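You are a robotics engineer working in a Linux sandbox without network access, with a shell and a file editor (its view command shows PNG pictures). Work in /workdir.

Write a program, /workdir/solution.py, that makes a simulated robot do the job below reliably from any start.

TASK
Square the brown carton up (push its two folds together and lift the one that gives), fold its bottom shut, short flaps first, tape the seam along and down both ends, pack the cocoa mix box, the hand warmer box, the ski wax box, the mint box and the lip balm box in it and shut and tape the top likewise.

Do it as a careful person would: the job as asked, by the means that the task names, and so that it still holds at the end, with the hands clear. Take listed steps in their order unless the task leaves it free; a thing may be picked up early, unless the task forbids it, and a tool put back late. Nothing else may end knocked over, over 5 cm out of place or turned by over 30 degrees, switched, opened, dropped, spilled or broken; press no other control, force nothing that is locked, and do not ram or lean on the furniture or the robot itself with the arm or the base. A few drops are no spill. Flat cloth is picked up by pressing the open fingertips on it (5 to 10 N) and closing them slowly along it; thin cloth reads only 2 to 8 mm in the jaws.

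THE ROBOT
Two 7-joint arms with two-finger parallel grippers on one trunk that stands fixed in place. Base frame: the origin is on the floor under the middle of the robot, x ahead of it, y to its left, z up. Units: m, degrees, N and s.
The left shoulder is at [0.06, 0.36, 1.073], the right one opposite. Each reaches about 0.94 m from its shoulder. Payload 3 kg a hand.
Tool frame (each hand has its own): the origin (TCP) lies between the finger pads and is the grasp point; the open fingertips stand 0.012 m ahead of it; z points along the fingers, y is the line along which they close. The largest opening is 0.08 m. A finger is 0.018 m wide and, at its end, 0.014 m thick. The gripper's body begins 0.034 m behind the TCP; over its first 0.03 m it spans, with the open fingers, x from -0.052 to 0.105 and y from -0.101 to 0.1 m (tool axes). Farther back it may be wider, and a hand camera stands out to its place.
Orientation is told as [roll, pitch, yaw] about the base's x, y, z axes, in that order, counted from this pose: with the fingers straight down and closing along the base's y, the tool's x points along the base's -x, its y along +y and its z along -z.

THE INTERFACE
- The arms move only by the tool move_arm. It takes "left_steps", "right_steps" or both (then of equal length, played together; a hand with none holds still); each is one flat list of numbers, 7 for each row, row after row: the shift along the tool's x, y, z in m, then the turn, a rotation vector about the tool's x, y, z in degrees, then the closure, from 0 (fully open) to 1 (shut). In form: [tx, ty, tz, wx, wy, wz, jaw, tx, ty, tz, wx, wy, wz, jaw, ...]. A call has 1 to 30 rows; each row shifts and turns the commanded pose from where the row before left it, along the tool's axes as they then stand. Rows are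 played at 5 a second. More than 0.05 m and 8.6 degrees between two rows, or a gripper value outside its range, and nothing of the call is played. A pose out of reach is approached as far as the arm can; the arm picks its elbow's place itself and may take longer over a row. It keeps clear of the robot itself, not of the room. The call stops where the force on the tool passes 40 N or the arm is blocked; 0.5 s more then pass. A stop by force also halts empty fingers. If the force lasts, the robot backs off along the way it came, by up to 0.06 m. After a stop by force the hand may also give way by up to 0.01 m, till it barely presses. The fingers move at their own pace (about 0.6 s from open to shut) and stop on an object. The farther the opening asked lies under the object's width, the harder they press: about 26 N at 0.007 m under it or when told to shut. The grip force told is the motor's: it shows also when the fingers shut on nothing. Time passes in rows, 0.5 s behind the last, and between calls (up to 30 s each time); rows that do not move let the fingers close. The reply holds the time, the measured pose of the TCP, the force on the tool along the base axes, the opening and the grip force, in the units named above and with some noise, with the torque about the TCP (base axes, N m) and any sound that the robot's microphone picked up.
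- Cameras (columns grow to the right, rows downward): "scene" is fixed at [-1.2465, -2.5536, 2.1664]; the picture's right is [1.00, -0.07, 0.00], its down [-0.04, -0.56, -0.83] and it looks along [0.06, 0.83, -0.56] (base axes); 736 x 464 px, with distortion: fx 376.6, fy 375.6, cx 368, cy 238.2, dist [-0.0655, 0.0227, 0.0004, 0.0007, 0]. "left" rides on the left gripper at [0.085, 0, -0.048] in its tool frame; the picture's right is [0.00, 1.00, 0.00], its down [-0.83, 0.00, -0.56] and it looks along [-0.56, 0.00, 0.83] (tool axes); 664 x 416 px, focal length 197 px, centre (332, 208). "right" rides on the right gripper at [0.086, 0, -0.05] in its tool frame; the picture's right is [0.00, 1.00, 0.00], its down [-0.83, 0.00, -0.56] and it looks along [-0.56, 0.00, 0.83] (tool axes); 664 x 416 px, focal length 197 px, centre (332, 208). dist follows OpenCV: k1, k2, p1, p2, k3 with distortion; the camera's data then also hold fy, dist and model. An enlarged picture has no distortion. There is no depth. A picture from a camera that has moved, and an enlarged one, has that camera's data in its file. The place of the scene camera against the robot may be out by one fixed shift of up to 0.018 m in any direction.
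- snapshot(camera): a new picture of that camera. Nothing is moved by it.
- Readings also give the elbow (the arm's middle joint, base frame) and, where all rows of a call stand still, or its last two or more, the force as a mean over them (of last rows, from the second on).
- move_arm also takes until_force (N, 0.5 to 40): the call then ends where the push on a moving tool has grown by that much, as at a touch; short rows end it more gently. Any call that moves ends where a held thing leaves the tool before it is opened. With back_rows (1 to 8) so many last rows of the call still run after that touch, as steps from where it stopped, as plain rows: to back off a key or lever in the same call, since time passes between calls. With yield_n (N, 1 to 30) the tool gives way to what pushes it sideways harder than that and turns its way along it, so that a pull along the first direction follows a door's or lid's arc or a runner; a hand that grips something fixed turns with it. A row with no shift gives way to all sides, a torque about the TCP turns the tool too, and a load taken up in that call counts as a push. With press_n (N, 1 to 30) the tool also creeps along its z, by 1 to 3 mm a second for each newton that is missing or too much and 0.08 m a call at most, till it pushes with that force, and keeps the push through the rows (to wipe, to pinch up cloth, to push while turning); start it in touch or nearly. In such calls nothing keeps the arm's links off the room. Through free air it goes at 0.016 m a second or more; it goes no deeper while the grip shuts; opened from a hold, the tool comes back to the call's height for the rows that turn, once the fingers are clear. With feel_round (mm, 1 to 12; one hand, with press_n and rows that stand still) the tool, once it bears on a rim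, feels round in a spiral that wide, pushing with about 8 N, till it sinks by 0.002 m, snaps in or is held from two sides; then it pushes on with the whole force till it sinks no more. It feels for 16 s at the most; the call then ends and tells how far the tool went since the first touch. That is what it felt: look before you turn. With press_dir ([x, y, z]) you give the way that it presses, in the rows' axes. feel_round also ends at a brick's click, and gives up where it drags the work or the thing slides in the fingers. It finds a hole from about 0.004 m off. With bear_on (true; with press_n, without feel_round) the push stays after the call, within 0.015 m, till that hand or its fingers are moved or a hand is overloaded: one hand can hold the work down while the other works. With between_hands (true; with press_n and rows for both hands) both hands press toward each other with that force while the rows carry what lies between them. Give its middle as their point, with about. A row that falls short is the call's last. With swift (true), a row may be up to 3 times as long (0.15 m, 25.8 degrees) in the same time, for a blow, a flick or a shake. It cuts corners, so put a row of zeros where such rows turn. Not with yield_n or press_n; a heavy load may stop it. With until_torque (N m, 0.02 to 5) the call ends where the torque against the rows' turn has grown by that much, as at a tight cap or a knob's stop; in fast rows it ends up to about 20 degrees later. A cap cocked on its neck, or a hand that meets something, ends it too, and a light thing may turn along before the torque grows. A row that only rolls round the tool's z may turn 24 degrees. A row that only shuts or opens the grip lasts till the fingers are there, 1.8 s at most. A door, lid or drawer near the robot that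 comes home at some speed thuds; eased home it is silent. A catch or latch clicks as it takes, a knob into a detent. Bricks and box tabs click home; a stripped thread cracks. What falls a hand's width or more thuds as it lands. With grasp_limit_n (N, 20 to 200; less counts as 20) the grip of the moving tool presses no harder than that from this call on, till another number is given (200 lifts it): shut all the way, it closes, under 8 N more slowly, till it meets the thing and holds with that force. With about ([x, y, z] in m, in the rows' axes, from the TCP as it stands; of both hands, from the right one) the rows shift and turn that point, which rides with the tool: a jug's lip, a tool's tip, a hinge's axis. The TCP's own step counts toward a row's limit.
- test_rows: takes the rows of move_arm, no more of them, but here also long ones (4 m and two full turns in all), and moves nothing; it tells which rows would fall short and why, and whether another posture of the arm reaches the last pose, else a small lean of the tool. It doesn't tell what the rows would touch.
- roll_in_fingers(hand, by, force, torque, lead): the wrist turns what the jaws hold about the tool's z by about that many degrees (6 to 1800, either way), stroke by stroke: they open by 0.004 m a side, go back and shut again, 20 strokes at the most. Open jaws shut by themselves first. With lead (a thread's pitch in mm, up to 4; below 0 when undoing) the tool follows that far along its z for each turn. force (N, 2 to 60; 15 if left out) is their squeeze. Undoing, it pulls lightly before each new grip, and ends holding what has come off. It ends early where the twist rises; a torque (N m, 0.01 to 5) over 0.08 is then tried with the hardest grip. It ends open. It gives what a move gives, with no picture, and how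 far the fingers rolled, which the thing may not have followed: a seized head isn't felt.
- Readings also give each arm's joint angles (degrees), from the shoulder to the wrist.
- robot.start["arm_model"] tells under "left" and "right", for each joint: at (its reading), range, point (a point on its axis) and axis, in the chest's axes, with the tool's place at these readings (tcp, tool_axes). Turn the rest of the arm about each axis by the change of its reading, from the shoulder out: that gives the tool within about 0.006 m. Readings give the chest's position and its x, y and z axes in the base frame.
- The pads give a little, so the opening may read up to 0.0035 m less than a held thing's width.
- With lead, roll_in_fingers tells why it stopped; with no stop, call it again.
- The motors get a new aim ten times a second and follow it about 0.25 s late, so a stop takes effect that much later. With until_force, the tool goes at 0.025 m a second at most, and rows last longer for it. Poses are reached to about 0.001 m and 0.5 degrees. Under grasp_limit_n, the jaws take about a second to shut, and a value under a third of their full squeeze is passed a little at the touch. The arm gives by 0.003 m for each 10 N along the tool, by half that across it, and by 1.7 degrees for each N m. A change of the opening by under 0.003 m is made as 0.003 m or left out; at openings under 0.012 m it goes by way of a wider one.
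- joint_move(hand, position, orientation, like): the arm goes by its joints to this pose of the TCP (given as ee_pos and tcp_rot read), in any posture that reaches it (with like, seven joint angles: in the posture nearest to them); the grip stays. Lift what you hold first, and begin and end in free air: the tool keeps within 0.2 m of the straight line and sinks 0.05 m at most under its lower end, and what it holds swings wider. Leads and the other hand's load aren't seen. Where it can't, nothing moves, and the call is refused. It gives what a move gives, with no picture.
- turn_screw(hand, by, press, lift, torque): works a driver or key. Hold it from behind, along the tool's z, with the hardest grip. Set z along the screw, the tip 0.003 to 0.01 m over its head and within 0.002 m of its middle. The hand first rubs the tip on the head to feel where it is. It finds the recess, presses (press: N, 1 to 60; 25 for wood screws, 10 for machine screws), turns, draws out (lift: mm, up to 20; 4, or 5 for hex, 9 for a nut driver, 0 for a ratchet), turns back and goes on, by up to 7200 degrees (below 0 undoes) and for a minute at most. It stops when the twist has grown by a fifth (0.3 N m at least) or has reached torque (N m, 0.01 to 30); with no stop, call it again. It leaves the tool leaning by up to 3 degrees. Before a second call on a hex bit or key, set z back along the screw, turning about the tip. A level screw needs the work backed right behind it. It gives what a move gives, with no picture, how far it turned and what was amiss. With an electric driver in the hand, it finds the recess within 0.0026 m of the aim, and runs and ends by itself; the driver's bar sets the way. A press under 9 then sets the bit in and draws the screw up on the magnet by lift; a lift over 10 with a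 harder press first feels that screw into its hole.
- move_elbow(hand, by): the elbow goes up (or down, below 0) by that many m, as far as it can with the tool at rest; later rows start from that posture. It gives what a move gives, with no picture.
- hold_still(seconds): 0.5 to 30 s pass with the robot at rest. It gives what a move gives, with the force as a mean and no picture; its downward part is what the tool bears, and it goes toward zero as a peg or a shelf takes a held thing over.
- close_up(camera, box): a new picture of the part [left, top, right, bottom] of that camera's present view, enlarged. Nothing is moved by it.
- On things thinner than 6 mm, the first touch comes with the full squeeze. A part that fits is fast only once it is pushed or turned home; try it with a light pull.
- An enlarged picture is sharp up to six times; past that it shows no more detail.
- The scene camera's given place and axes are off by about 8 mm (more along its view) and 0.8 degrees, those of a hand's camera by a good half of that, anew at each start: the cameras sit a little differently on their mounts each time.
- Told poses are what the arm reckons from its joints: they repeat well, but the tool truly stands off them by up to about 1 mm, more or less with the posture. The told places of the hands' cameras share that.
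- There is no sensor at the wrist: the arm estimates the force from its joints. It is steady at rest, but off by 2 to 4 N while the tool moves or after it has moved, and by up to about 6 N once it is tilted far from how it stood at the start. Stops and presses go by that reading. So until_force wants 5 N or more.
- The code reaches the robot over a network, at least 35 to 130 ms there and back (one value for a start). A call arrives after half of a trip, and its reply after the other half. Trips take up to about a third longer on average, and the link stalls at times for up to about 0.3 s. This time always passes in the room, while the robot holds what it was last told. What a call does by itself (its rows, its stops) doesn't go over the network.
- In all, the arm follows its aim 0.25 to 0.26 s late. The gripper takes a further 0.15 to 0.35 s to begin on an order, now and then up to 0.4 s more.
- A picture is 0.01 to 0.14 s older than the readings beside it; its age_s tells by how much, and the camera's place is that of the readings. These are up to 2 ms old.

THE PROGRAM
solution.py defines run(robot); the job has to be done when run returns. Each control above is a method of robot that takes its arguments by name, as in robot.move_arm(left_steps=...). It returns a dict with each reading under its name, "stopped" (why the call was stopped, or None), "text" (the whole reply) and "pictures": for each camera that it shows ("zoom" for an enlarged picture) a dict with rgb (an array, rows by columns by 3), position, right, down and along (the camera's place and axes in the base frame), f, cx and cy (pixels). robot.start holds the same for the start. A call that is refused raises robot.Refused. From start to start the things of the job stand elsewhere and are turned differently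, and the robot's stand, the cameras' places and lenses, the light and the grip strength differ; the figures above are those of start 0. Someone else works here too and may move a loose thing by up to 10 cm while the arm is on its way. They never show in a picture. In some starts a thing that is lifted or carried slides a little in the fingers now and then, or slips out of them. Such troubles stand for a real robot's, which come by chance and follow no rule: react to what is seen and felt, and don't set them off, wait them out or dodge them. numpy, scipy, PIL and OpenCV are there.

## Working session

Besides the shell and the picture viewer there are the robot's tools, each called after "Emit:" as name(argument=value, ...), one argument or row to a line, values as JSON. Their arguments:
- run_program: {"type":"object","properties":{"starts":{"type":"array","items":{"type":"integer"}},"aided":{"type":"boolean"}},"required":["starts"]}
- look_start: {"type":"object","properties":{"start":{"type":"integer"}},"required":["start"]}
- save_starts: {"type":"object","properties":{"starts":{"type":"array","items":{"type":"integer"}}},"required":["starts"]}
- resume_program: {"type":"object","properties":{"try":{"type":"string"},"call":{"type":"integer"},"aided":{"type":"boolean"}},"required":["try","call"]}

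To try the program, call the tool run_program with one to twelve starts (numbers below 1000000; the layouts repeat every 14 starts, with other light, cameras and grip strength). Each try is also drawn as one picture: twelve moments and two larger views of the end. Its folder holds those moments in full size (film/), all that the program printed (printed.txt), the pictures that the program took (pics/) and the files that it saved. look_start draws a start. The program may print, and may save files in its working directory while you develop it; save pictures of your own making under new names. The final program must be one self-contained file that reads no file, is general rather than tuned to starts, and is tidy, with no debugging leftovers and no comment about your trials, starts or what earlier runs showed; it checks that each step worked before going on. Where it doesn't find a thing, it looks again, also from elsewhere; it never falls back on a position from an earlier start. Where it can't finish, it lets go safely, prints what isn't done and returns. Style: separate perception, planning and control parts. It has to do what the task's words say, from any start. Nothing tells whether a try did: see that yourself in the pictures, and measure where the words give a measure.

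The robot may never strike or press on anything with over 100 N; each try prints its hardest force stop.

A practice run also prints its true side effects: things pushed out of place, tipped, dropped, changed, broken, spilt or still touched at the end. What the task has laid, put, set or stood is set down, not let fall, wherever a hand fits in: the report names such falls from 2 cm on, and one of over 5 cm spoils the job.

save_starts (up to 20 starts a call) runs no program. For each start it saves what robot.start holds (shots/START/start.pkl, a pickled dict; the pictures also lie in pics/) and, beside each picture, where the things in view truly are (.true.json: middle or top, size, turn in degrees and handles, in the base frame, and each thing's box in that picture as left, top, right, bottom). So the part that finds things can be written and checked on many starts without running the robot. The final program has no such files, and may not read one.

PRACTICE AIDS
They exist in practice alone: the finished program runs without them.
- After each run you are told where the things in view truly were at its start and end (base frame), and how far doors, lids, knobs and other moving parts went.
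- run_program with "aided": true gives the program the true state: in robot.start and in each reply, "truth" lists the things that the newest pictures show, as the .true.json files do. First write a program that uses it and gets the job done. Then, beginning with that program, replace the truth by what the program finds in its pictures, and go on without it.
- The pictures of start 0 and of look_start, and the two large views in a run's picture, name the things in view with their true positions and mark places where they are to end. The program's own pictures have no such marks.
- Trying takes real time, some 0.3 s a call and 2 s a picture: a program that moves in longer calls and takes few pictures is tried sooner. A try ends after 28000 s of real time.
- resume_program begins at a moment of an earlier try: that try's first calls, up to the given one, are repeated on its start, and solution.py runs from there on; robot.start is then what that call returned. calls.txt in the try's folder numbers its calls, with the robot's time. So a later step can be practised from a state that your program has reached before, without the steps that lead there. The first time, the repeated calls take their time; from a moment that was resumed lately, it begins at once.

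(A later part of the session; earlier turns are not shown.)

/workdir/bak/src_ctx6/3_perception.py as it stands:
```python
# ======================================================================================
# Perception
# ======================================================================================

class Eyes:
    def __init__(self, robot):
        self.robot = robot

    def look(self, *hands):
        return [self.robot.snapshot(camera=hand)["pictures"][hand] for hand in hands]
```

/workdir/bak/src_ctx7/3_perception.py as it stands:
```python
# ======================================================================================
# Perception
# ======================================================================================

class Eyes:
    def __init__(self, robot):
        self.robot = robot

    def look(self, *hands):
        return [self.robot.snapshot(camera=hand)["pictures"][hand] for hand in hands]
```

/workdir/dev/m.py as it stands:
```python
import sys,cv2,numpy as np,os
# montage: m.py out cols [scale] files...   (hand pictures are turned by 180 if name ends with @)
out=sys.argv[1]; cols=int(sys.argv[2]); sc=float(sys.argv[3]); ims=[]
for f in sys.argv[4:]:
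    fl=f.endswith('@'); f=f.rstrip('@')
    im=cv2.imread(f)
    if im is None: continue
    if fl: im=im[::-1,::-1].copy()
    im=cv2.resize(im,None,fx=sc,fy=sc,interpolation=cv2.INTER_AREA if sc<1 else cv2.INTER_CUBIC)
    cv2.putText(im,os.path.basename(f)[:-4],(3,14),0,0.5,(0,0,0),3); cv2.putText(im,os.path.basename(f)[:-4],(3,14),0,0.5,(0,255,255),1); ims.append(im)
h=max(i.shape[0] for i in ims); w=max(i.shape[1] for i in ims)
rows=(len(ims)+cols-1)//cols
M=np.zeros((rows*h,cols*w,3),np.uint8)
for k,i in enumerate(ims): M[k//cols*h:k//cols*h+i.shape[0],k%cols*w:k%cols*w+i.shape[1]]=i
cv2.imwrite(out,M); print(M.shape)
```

Emit:
run_program(
  starts=[4,8],
  aided=true,
)

```text
start 4: the program ran to its end; ended at 163 s after 76 calls; force stops 0; side effects: none; picture: runs/068_start4/film.png
truly, at the start (base frame, m): cocoa mix box middle [0.884, 0.185, 0.758], turned 113.0 degrees; brown carton inside top [0.677, -0.024, 0.818], turned -102.0 degrees; hand warmer box middle [0.758, 0.17, 0.758], turned -166.0 degrees; ski wax box middle [0.665, 0.261, 0.754], turned -163.0 degrees; mint box middle [0.653, -0.345, 0.752], turned 127.0 degrees; lip balm box middle [0.859, -0.377, 0.751], turned 153.0 degrees; brown carton back bottom flap middle [0.603, -0.161, 0.751], turned to 0.0 degrees (shut 90.0, open 0.0); brown carton back wall middle [0.69, -0.179, 0.751], turned to 178.0 degrees (shut 90.0, open 0.0); brown carton back top flap middle [0.777, -0.198, 0.751], turned to 0.0 degrees (shut 90.0, open 0.0); brown carton left bottom flap middle [0.644, 0.019, 0.748], turned to 0.0 degrees (shut 90.0, open 0.0); brown carton front bottom flap middle [0.633, -0.015, 0.742], turned to 0.0 degrees (shut 90.0, open 0.0); brown carton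 left wall middle [0.727, 0.002, 0.748], turned to 2.0 degrees (shut 90.0, open 0.0); brown carton front top flap middle [0.807, -0.051, 0.742], turned to 0.0 degrees (shut 90.0, open 0.0)
truly, at the end (base frame, m): brown carton middle [0.709, -0.026, 0.742], turned -99.0 degrees; cocoa mix box middle [0.884, 0.185, 0.758], turned 113.0 degrees; brown carton inside top [0.665, -0.019, 0.818], turned -99.0 degrees; hand warmer box middle [0.758, 0.17, 0.758], turned -166.0 degrees; ski wax box middle [0.665, 0.261, 0.754], turned -163.0 degrees; mint box middle [0.653, -0.345, 0.752], turned 127.0 degrees; lip balm box middle [0.871, -0.376, 0.751], turned 134.0 degrees; brown carton right bottom flap middle [0.596, -0.195, 0.745], turned to 0.4 degrees (shut 90.0, open 0.0); brown carton back bottom flap middle [0.598, -0.16, 0.751], turned to -0.2 degrees (shut 90.0, open 0.0); brown carton back wall middle [0.685, -0.174, 0.751], turned to 178.0 degrees (shut 90.0, open 0.0); brown carton left bottom flap middle [0.631, 0.022, 0.748], turned to 0.2 degrees (shut 90.0, open 0.0); brown carton back top flap middle [0.773, -0.188, 0.751], turned to 0.4 degrees (shut 90.0, open 0.0); brown carton front bottom flap middle [0.621, -0.012, 0.742], turned to 0.2 degrees (shut 90.0, open 0.0)
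truly, parts that move: brown carton back bottom flap turns from 90 (shut) to 0 (open) degrees: 0 at the start, -0.2 to 0 on the way, -0.2 at the end; brown carton back wall turns from 90 (shut) to 0 (open) degrees: 178 at the start, 178 to 178 on the way, 178 at the end; brown carton back top flap turns from 90 (shut) to 0 (open) degrees: 0 at the start, 0 to 0.4 on the way, 0.4 at the end; brown carton left bottom flap turns from 90 (shut) to 0 (open) degrees: 0 at the start, 0 to 0.2 on the way, 0.2 at the end; brown carton front bottom flap turns from 90 (shut) to 0 (open) degrees: 0 at the start, 0 to 0.2 on the way, 0.2 at the end; brown carton left wall turns from 90 (shut) to 0 (open) degrees: 2 at the start, 2 to 2 on the way, 2 at the end; brown carton front top flap turns from 90 (shut) to 0 (open) degrees: 0 at the start, 0 to 0 on the way, -0 at the end; brown carton left top flap turns from 90 (shut) to 0 (open) degrees: 0 at the start, 0 to 0.4 on the way, 0.4 at the end
Trying to return: the tape gun is not seen.
Trying to return: the tape gun is not seen.
Trying to return: the tape gun cannot be handled where it lies.

start 8: the program ran to its end; ended at 404 s after 175 calls; force stops 0; side effects: none; picture: runs/068_start8/film.png
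truly, at the start (base frame, m): cocoa mix box middle [0.772, 0.151, 0.758], turned -81.0 degrees; brown carton inside top [0.705, -0.045, 0.818], turned -90.0 degrees; hand warmer box middle [0.749, 0.282, 0.758], turned -86.0 degrees; ski wax box middle [0.61, 0.178, 0.754], turned -111.0 degrees; mint box middle [0.69, -0.38, 0.752], turned 4.0 degrees; lip balm box middle [0.832, -0.359, 0.751], turned 32.0 degrees; brown carton back bottom flap middle [0.661, -0.195, 0.751], turned to 0.0 degrees (shut 90.0, open 0.0); brown carton left bottom flap middle [0.665, -0.01, 0.748], turned to 0.0 degrees (shut 90.0, open 0.0); brown carton back wall middle [0.75, -0.195, 0.751], turned to 178.0 degrees (shut 90.0, open 0.0); red tape gun middle [0.743, -0.501, 0.769], turned 2.0 degrees; brown carton front bottom flap middle [0.661, -0.045, 0.742], turned to 0.0 degrees (shut 90.0, open 0.0); brown carton left wall middle [0.75, -0.01, 0.748], turned to 2.0 degrees (shut 90.0, open 0.0); brown carton back top flap middle [0.839, -0.195, 0.751], turned to 0.0 degrees (shut 90.0, open 0.0)
truly, at the end (base frame, m): brown carton middle [0.75, -0.045, 0.742], turned -90.0 degrees; cocoa mix box middle [0.772, 0.151, 0.758], turned -81.0 degrees; brown carton inside top [0.705, -0.045, 0.818], turned -90.0 degrees; hand warmer box middle [0.749, 0.282, 0.758], turned -86.0 degrees; ski wax box middle [0.61, 0.178, 0.754], turned -111.0 degrees; mint box middle [0.69, -0.38, 0.752], turned 4.0 degrees; red tape gun middle [0.844, -0.325, 0.788], turned -103.0 degrees; brown carton right bottom flap middle [0.665, -0.23, 0.745], turned to 0.4 degrees (shut 90.0, open 0.0); brown carton back wall middle [0.75, -0.195, 0.751], turned to 178.0 degrees (shut 90.0, open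 0.0); brown carton back bottom flap middle [0.661, -0.195, 0.751], turned to -0.1 degrees (shut 90.0, open 0.0); brown carton back top flap middle [0.839, -0.194, 0.751], turned to 0.5 degrees (shut 90.0, open 0.0); brown carton left wall middle [0.75, -0.01, 0.748], turned to 2.0 degrees (shut 90.0, open 0.0); brown carton left bottom flap middle [0.665, -0.01, 0.748], turned to 0.1 degrees (shut 90.0, open 0.0); brown carton left top flap middle [0.835, -0.009, 0.748], turned to 0.1 degrees (shut 90.0, open 0.0); brown carton front bottom flap middle [0.661, -0.045, 0.742], turned to 0.2 degrees (shut 90.0, open 0.0); brown carton front top flap middle [0.839, -0.045, 0.742], turned to 0.3 degrees (shut 90.0, open 0.0)
truly, parts that move: brown carton back bottom flap turns from 90 (shut) to 0 (open) degrees: 0 at the start, -0.1 to 0 on the way, -0.1 at the end; brown carton left bottom flap turns from 90 (shut) to 0 (open) degrees: 0 at the start, 0 to 0.1 on the way, 0.1 at the end; brown carton back wall turns from 90 (shut) to 0 (open) degrees: 178 at the start, 178 to 178 on the way, 178 at the end; brown carton front bottom flap turns from 90 (shut) to 0 (open) degrees: 0 at the start, 0 to 0.2 on the way, 0.2 at the end; brown carton left wall turns from 90 (shut) to 0 (open) degrees: 2 at the start, 2 to 2 on the way, 2 at the end; brown carton back top flap turns from 90 (shut) to 0 (open) degrees: 0 at the start, 0 to 0.5 on the way, 0.5 at the end; brown carton left top flap turns from 90 (shut) to 0 (open) degrees: 0 at the start, 0 to 0.1 on the way, 0.1 at the end; brown carton front top flap turns from 90 (shut) to 0 (open) degrees: 0 at the start, 0 to 0.3 on the way, 0.3 at the end
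Trying to return: the work does not stay where it is seen.
Trying to return: the work does not stay where it is seen.
Trying to return: the work does not stay where it is seen.
```

```bash
cd /workdir; for d in runs/068*; do echo $d; grep "PROBE\|TROUBLE\|Error\|swing_gun\|drag_gun\|OFF\|NOTF" $d/log.txt | sed 's/ q\[[^]]*\]//g' | sed "s/'name': 'red tape gun', //; s/'size.*'yaw/'yaw/; s/'box.*//" | cut -c1-220; done
```

```text
runs/068_start4
   see box [11, 12]: cocoa mix box[885,185,762] yaw103.5 tilt0 ag0.90 OFF[1,0,4]-9 fl0  
   see box [11, 12]: ski wax box[664,257,758] yaw12.6 tilt0 ag0.93 OFF[-1,-4,4]-4 fl0  
   see box [11, 12]: lip balm box[861,-376,755] yaw-24.1 tilt0 ag0.98 OFF[2,1,4]3 fl0  
PROBE drop 0 10 20
PROBE lies {'centre': [0.879, -0.197, 0.767], 'yaw': -97.0, 'tilt': 176, 'foot_top_z': [0.727, 0.808], 'handles': [[0.907, -0.106, 0.761]]}
   see gun [39, 40]: None  NOTFOUND 
   see gun [42, 43]: None  NOTFOUND 
   see gun [45, 46]: None 5s NOTFOUND 
   see gun [48, 49]: None 9s NOTFOUND 
   see gun [51, 52]: None 11s NOTFOUND 
TROUBLE recover the tape gun is not seen
   see gun [57, 58]: None  NOTFOUND 
   see gun [60, 61]: None  NOTFOUND 
   see gun [63, 64]: None 5s NOTFOUND 
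   see gun [66, 67]: None 8s NOTFOUND 
   see gun [69, 70]: None 12s NOTFOUND 
TROUBLE recover the tape gun is not seen
   see box [75, 76]: lip balm box[863,-375,759] yaw112.3 tilt90 ag0.83 MOVED 0.010 152 OFF[-8,1,8]-22 fl0  
TROUBLE the tape gun cannot be handled where it lies
PROBE result False None
runs/068_start8
PROBE drop 0 11 21
PROBE lies {'centre': [0.844, -0.325, 0.788], 'yaw': -103.0, 'tilt': 174, 'foot_top_z': [0.741, 0.835], 'handles': [[0.882, -0.238, 0.779]]}
   see gun [39, 40]: tape gun[859,-472,799] yaw-103.7 tilt6 ag0.68 MOVED 0.085 174 OFF[96,-20,11]-1 fl0  
   see box [39, 40]: lip balm box[894,491,760] yaw0.0 tilt90 ag0.71 MOVED 0.852 94 OFF[61,848,9]-33 fl0  
   see gun [42]: None  NOTFOUND 
   see gun [44, 45]: None  NOTFOUND 
   see gun [47, 48]: tape gun[862,-472,797] yaw-102.6 tilt5 ag0.66 OFF[99,-21,9]0 fl0 5s 
   see gun [50]: None  NOTFOUND 
   see gun [52, 53]: tape gun[863,-472,797] yaw-102.6 tilt6 ag0.67 OFF[100,-20,9]0 fl0  
   see gun [55]: None  NOTFOUND 
   see gun [57, 58]: tape gun[863,-472,798] yaw-102.7 tilt6 ag0.66 OFF[100,-21,10]0 fl0  
   see gun [60]: None  NOTFOUND 
   see gun [62, 63]: None  NOTFOUND 
   see gun [65, 66]: tape gun[862,-472,798] yaw-102.6 tilt5 ag0.67 OFF[99,-20,10]0 fl0 5s 
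   see gun [68]: None  NOTFOUND 
   see gun [70, 71]: None  NOTFOUND 
   see gun [73, 74]: tape gun[862,-472,798] yaw-102.7 tilt5 ag0.69 OFF[99,-20,10]0 fl0 5s 
TROUBLE the work does not stay where it is seen
   see gun [79, 80]: tape gun[860,-472,798] yaw-103.4 tilt6 ag0.68 OFF[97,-21,10]-0 fl0  
   see box [79, 80]: lip balm box[894,491,760] yaw0.6 tilt90 ag0.73 OFF[61,848,9]-32 fl0  
   see gun [82]: None  NOTFOUND 
   see gun [84, 85]: None  NOTFOUND 
   see gun [87, 88]: tape gun[863,-472,797] yaw-102.3 tilt5 ag0.66 OFF[100,-21,9]1 fl0 5s 
   see gun [90]: None  NOTFOUND 
   see gun [92, 93]: tape gun[863,-472,797] yaw-102.3 tilt5 ag0.66 OFF[100,-21,9]1 fl0  
   see gun [95]: None  NOTFOUND 
   see gun [97, 98]: None  NOTFOUND 
   see gun [100, 101]: tape gun[863,-472,796] yaw-102.4 tilt5 ag0.66 OFF[100,-21,8]1 fl0 5s 
   see gun [103]: None  NOTFOUND 
   see gun [105, 106]: None  NOTFOUND 
   see gun [108, 109]: tape gun[863,-472,796] yaw-102.3 tilt5 ag0.66 OFF[100,-21,8]1 fl0 4s 
   see gun [111]: None  NOTFOUND 
   see gun [113, 114]: None  NOTFOUND 
   see gun [116, 117]: None 5s NOTFOUND 
   see gun [119, 120]: tape gun[861,-472,797] yaw-102.6 tilt5 ag0.70 OFF[98,-21,9]0 fl0 6s 
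TROUBLE the work does not stay where it is seen
   see gun [125, 126]: tape gun[860,-472,798] yaw-103.3 tilt6 ag0.70 OFF[98,-21,10]-0 fl0  
   see box [125, 126]: lip balm box[895,492,760] yaw0.5 tilt90 ag0.71 OFF[62,849,9]-32 fl0  
   see gun [128]: None  NOTFOUND 
   see gun [130, 131]: None  NOTFOUND 
   see gun [133, 134]: tape gun[862,-472,798] yaw-102.4 tilt5 ag0.68 OFF[99,-20,10]1 fl0 5s 
   see gun [136]: None  NOTFOUND 
   see gun [138, 139]: None  NOTFOUND 
   see gun [141, 142]: tape gun[863,-472,796] yaw-102.3 tilt5 ag0.66 OFF[100,-21,8]1 fl0 5s 
   see gun [144]: None  NOTFOUND 
   see gun [146, 147]: None  NOTFOUND 
   see gun [149, 150]: None 5s NOTFOUND 
   see gun [152, 153]: tape gun[861,-472,797] yaw-102.5 tilt5 ag0.70 OFF[98,-20,9]0 fl0 7s 
   see gun [155]: None  NOTFOUND 
   see gun [157, 158]: None  NOTFOUND 
   see gun [160, 161]: None 5s NOTFOUND 
   see gun [163, 164]: tape gun[861,-472,797] yaw-102.6 tilt5 ag0.69 OFF[98,-20,9]0 fl0 7s 
   see gun [166]: None  NOTFOUND 
   see gun [168, 169]: None  NOTFOUND 
   see gun [171, 172]: None 5s NOTFOUND 
   see gun [174, 175]: tape gun[861,-472,798] yaw-102.6 tilt5 ag0.70 OFF[98,-20,10]0 fl0 7s 
TROUBLE the work does not stay where it is seen
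PROBE result False {'centre': [0.844, -0.325, 0.788], 'yaw': -103.0, 'tilt': 174, 'foot_top_z': [0.741, 0.835], 'handles': [[0.882, -0.238, 0.779]]}
```

```bash
cd /workdir && python3 dev/m.py v/a.png 2 1 runs/068_start4/s040.png@ runs/068_start4/s043.png@ runs/068_start8/s040.png@ runs/068_start8/s048.png@; for s in 7 8 10; do grep -B3 -A1 "left the tool" runs/063_start$s/log.txt | sed 's/ q\[[^]]*\]//g' | grep -v TROUBLE | cut -c1-190 | head -5; done; grep -B2 "left the tool" runs/06[45]*/log.txt | sed 's/ q\[[^]]*\]//g' | cut -c1-200 | head -20; grep -l "left the tool" runs/*/log.txt
```

```text
(832, 1328, 3)
  149 t338.4 tape>travel r[721,-329,1181]F[0,-1,-12]w22  [675,10,866]165/90
  150 t340.8 tape_far_wall>guide r[841,-102,1128]F[-4,-2,-13]w22  [675,10,866]165/90
   see held [151]: tape gun[792,-104,961] yaw178.5 tilt89 ag0.66 moved[-1,-1,5][0,-1,0] OFF[0,1,0]-5 fl0  
  152 t342.9 tape_far_wall>guide r[852,-103,1086]F[-2,0,-8]w0 bB86 fB86 l wall88 [675,10,866]165/90 heard: thud stopped in row 5 (right hand): the held thing left the tool; the commanded pos
== recover (call 152)
  345 t769.8 is_holding>wait  l wall88 [682,8,792]-16/90
  346 t771.4 take_gun>take_hold r[725,-516,804]F[-1,-2,-4]w22 l wall88 [682,8,792]-16/90
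  347 t772.2 attempt>tape l[593,-45,859]F[2,1,14]w54 l wall88 [682,8,792]-16/90
  348 t775.5 tape>travel r[726,-428,950]F[-1,-4,-1]w0 bT87 fT87 l wall88 [682,8,792]-16/90 stopped in row 11 (right hand): the held thing left the tool; the commanded pose is now the measure
== recover (call 348)
  279 t607.5 pack>take_box r[571,-367,760]F[-2,1,1]w68 bT-72 fT-74 [682,17,792]-16/90 stops so far: 1, the hardest at 40 N
  280 t609.8 take_hold>grip r[571,-367,759]F[-3,0,2]w45 bT-72 fT-74 [682,17,792]-16/90 stops so far: 1, the hardest at 40 N
  281 t610.9 is_holding>wait  bT-72 fT-74 [682,17,792]-16/90 stops so far: 1, the hardest at 40 N
  282 t612.3 take_box>take_hold r[570,-366,809]F[-1,-1,-1]w39 bT-72 [682,17,792]-16/90 stops so far: 1, the hardest at 40 N stopped in row 5 (right hand): the held thing left the tool; the c
== recover (call 282)
runs/064_start7/log.txt-  30 t51.9 attempt>exp_carry r[717,-448,906]F[1,1,-5]w22  [708,4,742]-108/0
runs/064_start7/log.txt-PROBE 0 2 [-31,17,-4] 2 w22.0
runs/064_start7/log.txt:  31 t53.0 attempt>exp_carry r[718,-489,807]F[2,2,-1]w0  [708,4,742]-108/0 stopped in row 3 (right hand): the held thing left the tool; the commanded pose is now the measured o
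runs/064_start7/log.txt:PROBE lost 0 3 stopped in row 3 (right hand): the held thing left the tool; the commanded pose is now the measured one {'name': 'red tape gun', 'centre': [0.764, -0.475, 0.769]
--
runs/065_start8/log.txt-  106 t182.7 is_holding>wait   [750,-45,742]-90/0
runs/065_start8/log.txt-  107 t184.3 take_gun>take_hold r[730,-515,809]F[-1,-3,-1]w22  [750,-45,742]-90/0
runs/065_start8/log.txt:  108 t184.9 exp_carry>travel r[730,-515,814]F[-2,-2,-1]w0  [750,-45,742]-90/0 stopped in row 1 (right hand): the held thing left the tool; the commanded pose is now the measur
runs/050_start0/log.txt
runs/057_start9/log.txt
runs/061_start9/log.txt
runs/062_start9/log.txt
runs/063_start10/log.txt
runs/063_start4/log.txt
runs/063_start7/log.txt
runs/063_start8/log.txt
runs/064_start7/log.txt
runs/065_start8/log.txt
```

View /workdir/v/a.png

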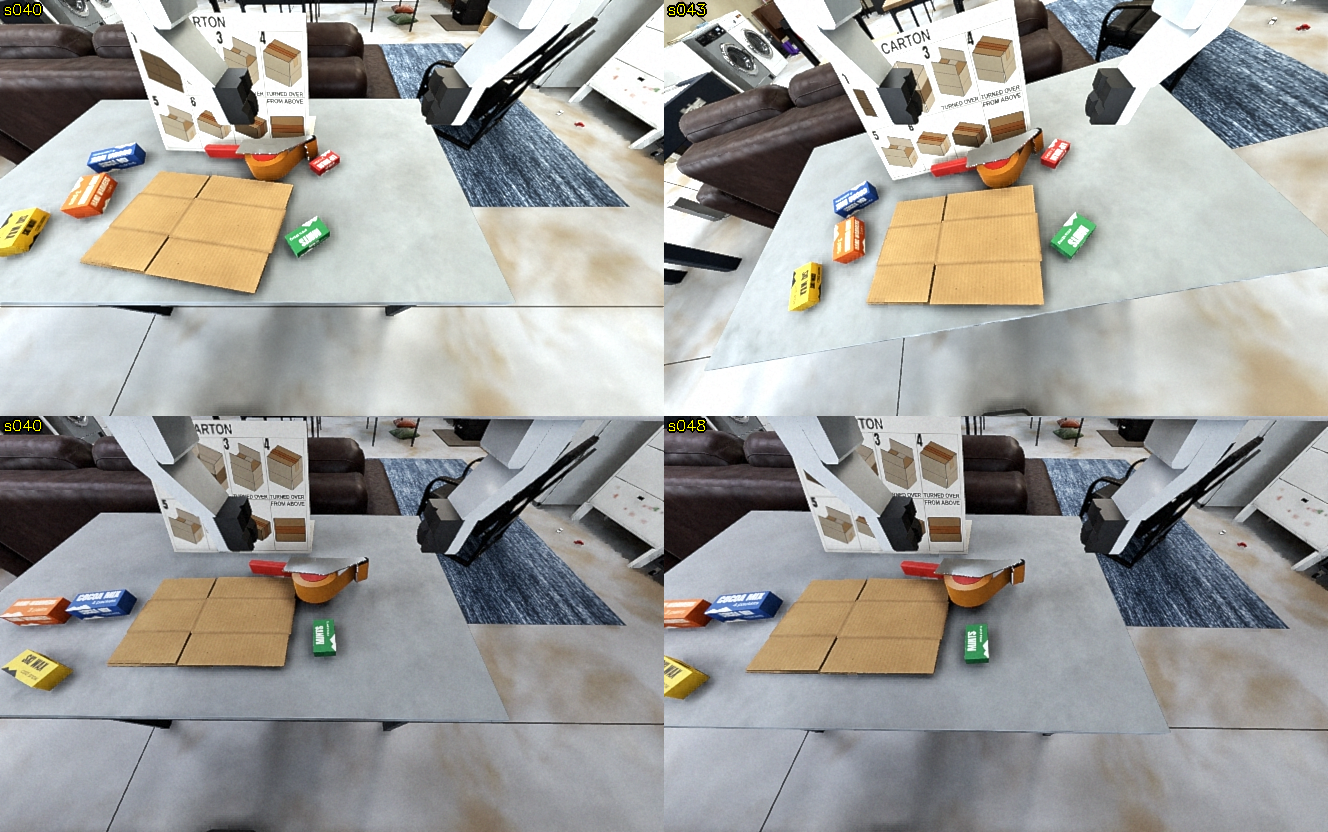

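```bash
cd /workdir && cat src/3_perception.py
```

```text
# ======================================================================================
# Perception: the shapes are fitted to their outlines in the hand cameras' pictures
# ======================================================================================

COLOURS = {  # the middle and half the width of the range of hues, and the least saturation
    "blue": (222, 25, 0.32), "orange": (18, 9, 0.5), "yellow": (48, 12, 0.42),
    "green": (138, 40, 0.3), "red": (0, 11, 0.35), "tape": (28, 9, 0.6), "brown": (32, 14, 0.3)}

COARSE = 4  # pixels to a cell of the map of what stands before the camera
FAR_TO_FINE = (0.03, 0.02, 0.012, 0.008, 0.005, 0.005)  # how far edges are looked for, by round
STEPS = np.linspace(-1, 1, 25)  # across an edge


def ramp(value, middle, width):
    return np.clip(0.5 + (value - middle) / width, 0, 1)


class View:
    """A picture from a hand's camera, whose told pose is corrected by that of its mount."""

    def __init__(self, hand, picture, reading, mount):
        self.hand, self.mount = hand, mount
        self.told = Pose(picture["position"],
                         np.column_stack([picture[axis] for axis in ("right", "down", "along")]))
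        self.focus, self.centre = picture["f"], np.array([picture["cx"], picture["cy"]]) - 0.5
        rgb = cv2.GaussianBlur(np.float32(picture["rgb"]) / 255, (0, 0), 0.7)
        _, saturation, value = cv2.split(cv2.cvtColor(rgb, cv2.COLOR_RGB2HSV))
        greys = rgb[(saturation < 0.28) & (0.2 < value) & (value < 0.9)]
        if len(greys) > 5000:
            rgb /= np.median(greys / greys.mean(axis=1, keepdims=True), axis=0)
        self.tones, self.hsv = np.sqrt(rgb), cv2.split(cv2.cvtColor(rgb, cv2.COLOR_RGB2HSV))
        self.likenesses = {}
        self.screen = self.depths([b for h in SIDE for b in hand_blocks(hand_pose(reading, h))])

    @property
    def camera(self):
        return self.told @ self.mount

    def depths(self, blocks):
        """A coarse map of how far off the camera sees blocks."""
        rows, columns = (np.arange(COARSE / 2, size, COARSE) for size in self.tones.shape[:2])
        cells = (np.stack(np.meshgrid(columns, rows), axis=-1) - self.centre) / self.focus
        rays = np.insert(cells, 2, 1, axis=-1).reshape(-1, 3) @ self.camera.R.T
        depths = first_hit(self.camera.p, rays, blocks).reshape(len(rows), -1)
        return cv2.erode(np.float32(np.minimum(depths, 9)), np.ones((3, 3)))

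    def behind(self, blocks):
        """This view, knowing that these blocks hide what lies behind them."""
        view = copy(self)
        view.screen = np.minimum(self.screen, self.depths(blocks)) if blocks else self.screen
        return view

    def likeness(self, colour):
        """For each pixel, from -1 if it has not a colour to 1 if it has; 0 in the dark."""
        if colour not in self.likenesses:
            (hue, saturation, value), (middle, half, least) = self.hsv, COLOURS[colour]
            has = ramp(-np.abs(nearest(hue, middle) - middle), -half, 6) * ramp(saturation, least * np.minimum(1, 1.7 - value), 0.14)
            self.likenesses[colour] = np.float32((2 * has - 1) * ramp(value, 0.08, 0.08))
        return self.likenesses[colour]

    def project(self, points):
        """For a table of points: their pixels, and whether they are in plain sight."""
        local = np.float32(self.camera.inverse() @ points)
        depth = np.maximum(local[..., 2], 0.001)
        pixels = np.float32(local[..., :2] * (self.focus / depth)[..., None] + self.centre)
        screen = cv2.remap(self.screen, (pixels - 1.5) / COARSE, None, cv2.INTER_NEAREST)
        return pixels, (0.02 < depth) & (depth < screen)

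    def shows(self, colour, points):
        """The likeness to a colour at a table of points; 0 where they are out of sight."""
        pixels, in_sight = self.project(points)
        return cv2.remap(self.likeness(colour), pixels, None, cv2.INTER_LINEAR) * in_sight


class Eyes:
    def __init__(self, robot, arms):
        self.robot, self.arms = robot, arms
        self.mounts = {hand: Pose() for hand in SIDE}

    def look(self, *hands):
        return [View(hand, self.robot.snapshot(camera=hand)["pictures"][hand],
                     self.arms.reading, self.mounts[hand]) for hand in hands]


# ---- Matching edges ----

@lru_cache(maxsize=None)
def edge_samples(sizes):
    """Points along the edges of blocks: the block's number, and in its frame the point, the
    edge's direction and the normals of both its faces."""
    numbers, samples, spacing = [], [], 0.004 if len(sizes) == 1 else 0.007
    for (number, size), axis, u, v in product(enumerate(sizes), range(3), (1, -1), (1, -1)):
        along, one, other = np.roll(np.eye(3), -axis, axis=0) * ((1,), (u,), (v,))
        count = int(size[axis] / spacing)
        for share in (np.arange(count) + 0.5) / max(count, 1) - 0.5:
            numbers.append(number)
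            samples.append([(share * along + (one + other) / 2) * size, along, one, other])
    return np.array(numbers), np.array(samples)


def in_room(blocks, numbers, samples):
    """Samples of blocks' edges, brought into the base frame."""
    turned = np.einsum("nij,nkj->nki", np.array([b.pose.R for b in blocks])[numbers], samples)
    turned[:, 0] += np.array([block.pose.p for block in blocks])[numbers]
    return turned.transpose(1, 0, 2)


class Outline:
    """The edges of parts (or of only one) that a view should show, and where it shows them
    within a reach.

    Across each edge, the thing ends where its colour does and the tones change most. Each
    match is a plane through the camera, in which its point of the edge should lie.
    """

    def __init__(self, view, parts, reach, only=None):
        colours, blocks = zip(*parts)
        eye = view.camera.p
        numbers, samples = edge_samples(tuple(tuple(block.size) for block in blocks))
        if only is not None:
            numbers, samples = numbers[numbers == only], samples[numbers == only]
        points, along, one, other = in_room(blocks, numbers, samples)
        rays = points - eye
        distance = np.linalg.norm(rays, axis=1)
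        outward = np.cross(along, rays)
        outward *= (np.sign((outward * (one + other)).sum(axis=1))
                    / np.linalg.norm(outward, axis=1))[:, None]
        keep = np.flatnonzero((rays * one).sum(axis=1) * (rays * other).sum(axis=1) < 0)
        beyond = (first_hit(eye, (rays + 0.002 * outward)[keep], blocks) - 1) * distance[keep]
        self.whole = max((beyond > 0.015).sum(), 1)
        seen = (beyond > (0.015 if reach < 0.015 else 9)) & view.project(points[None])[1][0, keep]
        keep, is_free = keep[seen], np.isinf(beyond[seen])
        self.view, self.numbers, self.samples = view, numbers[keep], samples[keep, :1]
        self.is_free = is_free
        self.grain = 0.0006 + distance[keep] / view.focus  # how well an edge can be placed
        self.planes = np.zeros((0, 3))
        self.trust = self.inside = self.confirmed = np.zeros(0)
        if len(keep):
            across = outward[keep] * np.maximum(reach, 3 * self.grain)[:, None]
            lines = points[keep, None] + STEPS[:, None] * across[:, None]
            ends = self.find_ends(lines, np.array(colours)[self.numbers], is_free)
            planes = np.cross(along[keep], ends - eye) @ view.camera.R
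            self.planes = planes / np.linalg.norm(planes, axis=1, keepdims=True)

    def find_ends(self, lines, colours, is_free):
        pixels, in_sight = self.view.project(lines)
        tones = cv2.remap(self.view.tones, pixels, None, cv2.INTER_LINEAR)
        change = tones[:, 4:] - tones[:, :-4]  # within a thing only shade counts, not print or tape
        change_of_value = tones[:, 4:].max(axis=2) - tones[:, :-4].max(axis=2)
        contrast = np.where(is_free[:, None], np.linalg.norm(change, axis=2), 1.3 * np.abs(change_of_value))
        contrast *= in_sight[:, 4:] * in_sight[:, :-4]
        contrast = np.pad(contrast / (contrast + 0.08), ((0, 0), (2, 2)))
        likeness = np.zeros(in_sight.shape)
        for colour in set(colours):
            likeness[colours == colour] = self.view.shows(colour, lines[colours == colour])
        self.inside = likeness[:, :10].max(axis=1)
        self.confirmed = (((likeness[:, 17:21].mean(axis=1) < 0.3) | ~is_free)
                          & (contrast[:, 9:16].max(axis=1)
                             > np.maximum(0.3 + 0.15 * is_free, contrast[:, 18:].max(axis=1) - 0.1)))
        outer = tones[:, -1:]  # print that reaches the edge stands out from a grey ground
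        is_grey = np.ptp(tones, axis=2) < 0.08
        printed = ramp(np.abs(tones - outer).mean(axis=2), 0.1, 0.06) * is_grey * is_grey[:, -1:]
        likeness = np.maximum(likeness, 1.5 * printed * in_sight * in_sight[:, -1:] - 1)
        run = np.cumsum(np.maximum(likeness, 0.5 * likeness) * is_free[:, None], axis=1)
        run -= np.minimum.accumulate(np.minimum(run, 0), axis=1)
        rows, best = np.arange(len(run)), np.argmax(run / 8 + contrast - 0.3 * STEPS ** 2, axis=1)
        self.trust = (0.2 + contrast[rows, best]) * np.where(self.inside > -0.1, 1, 0.1)
        return lines[rows, best]

    def gaps(self, blocks, mount=Pose()):
        """How far the edges' points lie off their matches, in units of their grain."""
        points = (self.view.camera @ mount).inverse() @ in_room(blocks, self.numbers, self.samples)[0]
        return (points * self.planes).sum(axis=1) / self.grain


def solve(views, build, spread, reaches):
    """The changes, each of about its spread, for which what build makes of them fits the
    views best. Build gives the parts of things, and a change of each camera's mount."""
    def gaps(x):
        parts, mounts = build(x * spread)
        blocks = [block for _, block in parts]
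        return np.concatenate([outline.gaps(blocks, outline.view.mount.inverse() @ mounts[outline.view.hand]
                                            if mounts else Pose()) for outline in outlines])

    x, free = np.zeros(len(spread)), np.eye(len(spread))[np.nonzero(spread)]
    for reach in reaches:
        parts, mounts = build(x * spread)
        for view in views if mounts else ():
            view.mount = mounts[view.hand]
        outlines = [Outline(view, parts, reach) for view in views]
        now, step = gaps(x), np.zeros(len(free))
        slopes = np.column_stack([(gaps(x + 0.01 * change) - now) / 0.01 for change in free])
        trust = np.concatenate([outline.trust for outline in outlines])
        scale = reach / 0.006
        for shrink in (4, 2, 1, 0.7):
            weights = trust / (1 + ((now + slopes @ step) / (scale * shrink)) ** 2) / (4 * scale ** 2)
            step = -np.linalg.solve(slopes.T * weights @ slopes + np.eye(len(free)),
                                    slopes.T * weights @ now + free @ x)
        x = x + step @ free
    return x * spread


def agreement(views, thing):
    """From 0 to 1, how well the views bear a thing out: enough of its outline is in sight,
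    it lies on edges, and most of it has its colour."""
    outlines = [Outline(view, thing.parts(), 0.006) for view in views]
    count, confirmed, coloured = np.sum([(len(outline.numbers), outline.confirmed.sum(),
                                          (outline.inside > -0.1).sum()) for outline in outlines], axis=0)
    in_sight = max(len(outline.numbers) / outline.whole for outline in outlines)
    return confirmed / (count + 2) * min(coloured / (0.72 * count + 1), 1) * min(in_sight / 0.4, 1)


def close_agreement(views, thing):
    """The share of a thing's outline that lies right on an edge of its colour. Seen from
    near by and against the room, edges alone prove little."""
    outlines = [Outline(view, thing.parts(), 0.002) for view in views]
    borne_out = np.concatenate([outline.confirmed * (outline.inside > 0.3) for outline in outlines])
    return borne_out.sum() / (len(borne_out) + 1)


def changed(thing, change, frame=None):
    """A thing shifted and turned, along the axes of a frame or else about its own place. For
    the carton, further numbers change its skew and its upper flaps."""
    frame = frame or Pose(thing.pose.p)
    thing = replace(thing, pose=frame @ Pose(change[:3], turn(change[3:6])) @ frame.inverse() @ thing.pose)
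    if len(change) > 6:
        thing = replace(thing, skew=thing.skew + change[6], flaps=thing.flaps + np.pad(change[7:], (0, 4)))
    return thing


def fitted(views, thing, spread, reaches=FAR_TO_FINE, frame=None):
    change = solve(views, lambda x: (changed(thing, x, frame).parts(), None), np.array(spread), reaches)
    return changed(thing, change, frame)


def best_of(views, candidates, good=0.88, least=0.66, rating=agreement):
    """The first candidate that agrees well with the views, else the best one, or None. The
    likelier ones come first, so a later one has to be clearly better."""
    best, to_beat = None, least
    for thing in candidates:
        score = rating(views, thing)
        if score > to_beat:
            best, to_beat = thing, score + 0.04
        if to_beat > good + 0.04:
            break
    return best


def likely_places(views, thing, yaws, count=3):
    """A thing, moved to those places on the table and turned by those yaws at which it covers
    most of its colours. The places lie apart from each other."""
    grid = np.stack(np.meshgrid(np.arange(0.5, 1.02, 0.012), np.arange(-0.7, 0.55, 0.012), 0), axis=-1)
    places = grid.reshape(-1, 3)
    base = np.mean([block.pose.p for block in thing.blocks()], axis=0) * (1, 1, 0)
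    scores = np.zeros((len(yaws), len(places)))
    for colour in {colour for colour, _ in thing.parts()}:
        inner = np.vstack([block.pose @ (CUBE * block.size * share) for share in (0.4, 0.9)
                           for own, block in thing.parts() if own == colour])
        inner = inner[np.random.default_rng(0).permutation(len(inner))[:32]] - base
        for (row, yaw), view in product(enumerate(yaws), views):
            likeness = view.shows(colour, places[:, None] + inner @ turn(yaw * Z).T)
            scores[row] += np.maximum(likeness, 0.3 * likeness).mean(axis=1)
    for _ in range(count):
        row, column = np.unravel_index(scores.argmax(), scores.shape)
        if scores[row, column] > 0.1:
            yield changed(thing, np.r_[places[column] - base, yaws[row] * Z], Pose(base))
        scores[:, np.linalg.norm(places - places[column], axis=1) < 0.04] = 0


# ---- Finding things: each finder gives None if the views do not show the thing ----

ON_TABLE = (0.03, 0.03, 0, 0, 0, 15)  # spreads: shifts along and turns about x, y, z
ANYHOW = (0.02, 0.02, 0.012, 8, 8, 15)


def find_flat_carton(views, table):
    """The carton as it lies at first. That also tells about how high the table is."""
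    guesses = (Carton(level(z=table + rise), "flat", FLAT_SKEW) for rise in (0, -0.04, 0.04))
    return best_of(views, (fitted(views, guess, (0.03, 0.03, 0.03, 0, 0, 15), (0.05, *FAR_TO_FINE))
                           for at_height in guesses
                           for guess in likely_places(views, at_height, range(-45, 46, 9), 1)),
                   0.4, 0.25)


def calibrated(views, scene, table=None):
    """The scene and the cameras' mounts that fit all views, with the table's height if felt."""
    things = [thing for thing in (scene.carton, scene.gun, *scene.loose.values()) if thing]

    def split(changes):
        rise, changes = changes[0] + (table or scene.table) - scene.table, changes[1:].reshape(-1, 6)
        return ([changed(thing, change + np.r_[rise * Z, 0, 0, 0])
                 for thing, change in zip(things, changes[2:])],
                {hand: Pose(change[:3], turn(change[3:])) for hand, change in zip(SIDE, changes)})

    def build(changes):
        found, mounts = split(changes)
        return [part for thing in found for part in thing.parts()], mounts

    spread = np.r_[0 if table else 0.02, (0.004, 0.004, 0.008, 0.5, 0.5, 0.5) * 2, ON_TABLE * len(things)]
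    found, mounts = split(solve(views, build, spread, (*FAR_TO_FINE, 0.005)))
    found = {thing.name: thing for thing in found}
    carton = found.pop(Carton.name)
    return Scene(carton.pose.p[2], carton, found.pop(Gun.name, None), found), mounts


def find_gun(views, scene):
    """Where it was; else anywhere on the table, on either side; else on something."""
    views = [view.behind(scene.blocks(without=[Gun.name])) for view in views]
    lying = Gun(level(z=scene.table + GUN_AXIS_HEIGHT))
    overturned = Gun(lying.pose @ Pose(0.008 * Z, turn(-4 * Y) @ turn(180 * X)))

    def candidates():
        if scene.gun:
            yield fitted(views, Gun(level(*scene.gun.pose.p[:2], 0, scene.gun.pose.yaw) @ lying.pose), ON_TABLE)
        places = [place for gun in (lying, overturned)
                  for place in likely_places(views, gun, range(0, 360, 12))]
        yield from (fitted(views, place, ON_TABLE) for place in places)
        for place, rise in product(places, (0.01, 0.03)):
            yield fitted(views, Gun(place.pose + rise * Z), ANYHOW, (0.03, *FAR_TO_FINE), place.bulk().pose)

    return best_of(views, candidates(), 0.7)


def resting(box, height):
    """A box let down or raised to a height, and laid level on its lowest face."""
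    stance = max(QUARTER_TURNS, key=lambda frame: frame[2] @ box.pose.R[2])
    lie = level(*box.pose.p[:2], height + np.abs(stance[2]) @ box.size / 2,
                bearing(box.pose.R @ stance[0]))
    return Box(box.name, lie @ Pose(R=stance))


def find_box(views, name, scene):
    """Where it was; else anywhere on the table, on any face; else on something or aslant."""
    others = scene.blocks(without=[name, Gun.name])
    gun = [Block(block.pose, block.size + 0.015) for block in scene.gun.blocks()]  # red, too
    views = [view.behind(others + gun) for view in views]

    def underside(box):
        return box.blocks()[0].corners()[:, 2].min()

    def is_borne(box):
        rise = underside(box) - scene.table
        return -0.008 < rise and (rise < 0.008 or clearance(box.blocks()[0].surface(), others) < 0.01)

    old = scene.loose.get(name)
    if old:
        height = underside(old) if underside(old) > scene.table + 0.005 else scene.table
        box = fitted(views, resting(old, height), ON_TABLE)
        if agreement(views, box) > 0.8:
            return box

    def candidates():
        if old:
            yield from (box, fitted(views, old, ANYHOW))
        for stance in (np.eye(3), turn(90 * X), turn(90 * Y)):
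            lying = resting(Box(name, Pose(R=stance)), scene.table)
            for place, yaw in product(likely_places(views, lying, range(0, 180, 30)), (0, 45, -45)):
                yield fitted(views, changed(place, np.r_[0, 0, 0, yaw * Z]), ON_TABLE)
        for rise in (0.01, 0.04, 0.08):
            raised = resting(Box(name, Pose()), scene.table + rise)
            for place in likely_places(views, raised, range(0, 180, 15), 2):
                yield fitted(views, place, np.multiply(ANYHOW, 2), (0.03, *FAR_TO_FINE))

    return best_of(views, filter(is_borne, candidates()))


def find_held(views, guess, hand):
    """A held thing can slide and turn between the flats of the jaws, and a box be askew."""
    is_box = isinstance(guess, Box)
    spread = (0.01, 0.003, 0.004, 4, 6, 6) if is_box else (0.01, 0.001, 0.006, 1, 10, 1)
    turns = [0 * Y, *[15 * Z, -15 * Z] * is_box, 12 * Y, -12 * Y, 25 * Y, -25 * Y]
    guesses = (changed(guess, np.r_[0, 0, 0, turned], hand) for turned in turns)
    fits = (fitted(views, turned, spread, FAR_TO_FINE[first:], hand)
            for turned in guesses for first in (3, 1))
    return best_of(views, fits, 0.52, 0.25, close_agreement)


def settled(views, carton):
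    stands = carton.stance == "standing"
    carton = fitted(views, carton, (*ON_TABLE, 2 if stands else 15, 0, 0, 0, 0),
                    (0.045, 0.035, 0.03, 0.025, 0.02, 0.016))
    return fitted(views, carton, (*ON_TABLE, 6, *[8 * stands] * 4), (*FAR_TO_FINE[2:], 0.005))


def with_flaps(views, carton, numbers):
    """A standing carton with these flaps at the angles that the views bear out best."""
    def support(bent, number):
        outlines = [Outline(view, bent.parts(), 0.006, only=4 + number) for view in views]
        return sum(np.where(o.confirmed * (o.inside > 0.5), 1, -1.5).sum() for o in outlines)

    if carton.stance != "standing":
        return carton
    for number in numbers:
        carton = max((carton, *(carton.bent([number], angle) for angle in range(-96, 100, 3))),
                     key=lambda bent: support(bent, number))
    return fitted(views, carton, (*ON_TABLE, 6, 8, 8, 8, 8), FAR_TO_FINE[3:])


def find_carton(views, scene, bends=()):
    """Near where it should be, else anywhere. The flaps that were bent may stand anyhow."""
    views = [view.behind(scene.blocks(without=[Carton.name])) for view in views[-4:]]
    expected = with_flaps(views, settled(views, scene.carton), bends)
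    score = agreement(views, expected) * is_same_place(expected, scene.carton, 0.015)
    if score > 0.68:
        return expected

    def candidates():
        yield from (expected, *(settled(views, shape) for shape in scene.instead))
        places = [guess for shape in (scene.carton, *scene.instead)
                  for guess in likely_places(views, shape, range(-30, 31, 6), 1)]
        fits = [expected]
        for shift, yaw, guess in islice(product((0 * X, X, -X, Y, -Y), (0, 10, -10), places), 22):
            fits.append(settled(views, changed(guess, np.r_[0.025 * shift, yaw * Z])))
            yield fits[-1]
        for fit in sorted(fits, key=lambda fit: -agreement(views, fit))[:3]:
            yield with_flaps(views, fit, LONG_FLAPS + SHORT_FLAPS)

    return best_of(views, candidates(), 0.76, 0.66) or (expected if score > 0.5 else None)


def is_there(views, scene):
    """Whether views from near by show the carton where it is believed to be."""
    views = [view.behind(scene.blocks(without=[Carton.name])) for view in views]
    seen = fitted(views, scene.carton, ON_TABLE)
    return agreement(views, seen) > 0.35 and is_same_place(seen, scene.carton)


def is_same_place(thing, other, distance=0.008):
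    return np.less(thing.pose.apart(other.pose), (distance, 4)).all()


def is_taped(view, carton):
    """Whether most of the seam, as it would lie when shut, is redder than the card beside it."""
    grid = [[(along, across, LONG_HINGE) for across in (-0.055, -0.005, 0.005, 0.055)]
            for along in np.linspace(-0.1, 0.1, 21)]
    pixels, in_sight = view.project(carton.middle @ grid)
    tones = cv2.remap(view.tones, pixels, None, cv2.INTER_LINEAR)[in_sight.all(axis=1)]
    redness = tones[..., 0] / (tones.mean(axis=-1) + 0.01)
    is_redder = redness[:, 1:3].min(axis=1) > redness[:, ::3].mean(axis=1) + 0.005
    return is_redder.sum() > len(grid) / 2
```

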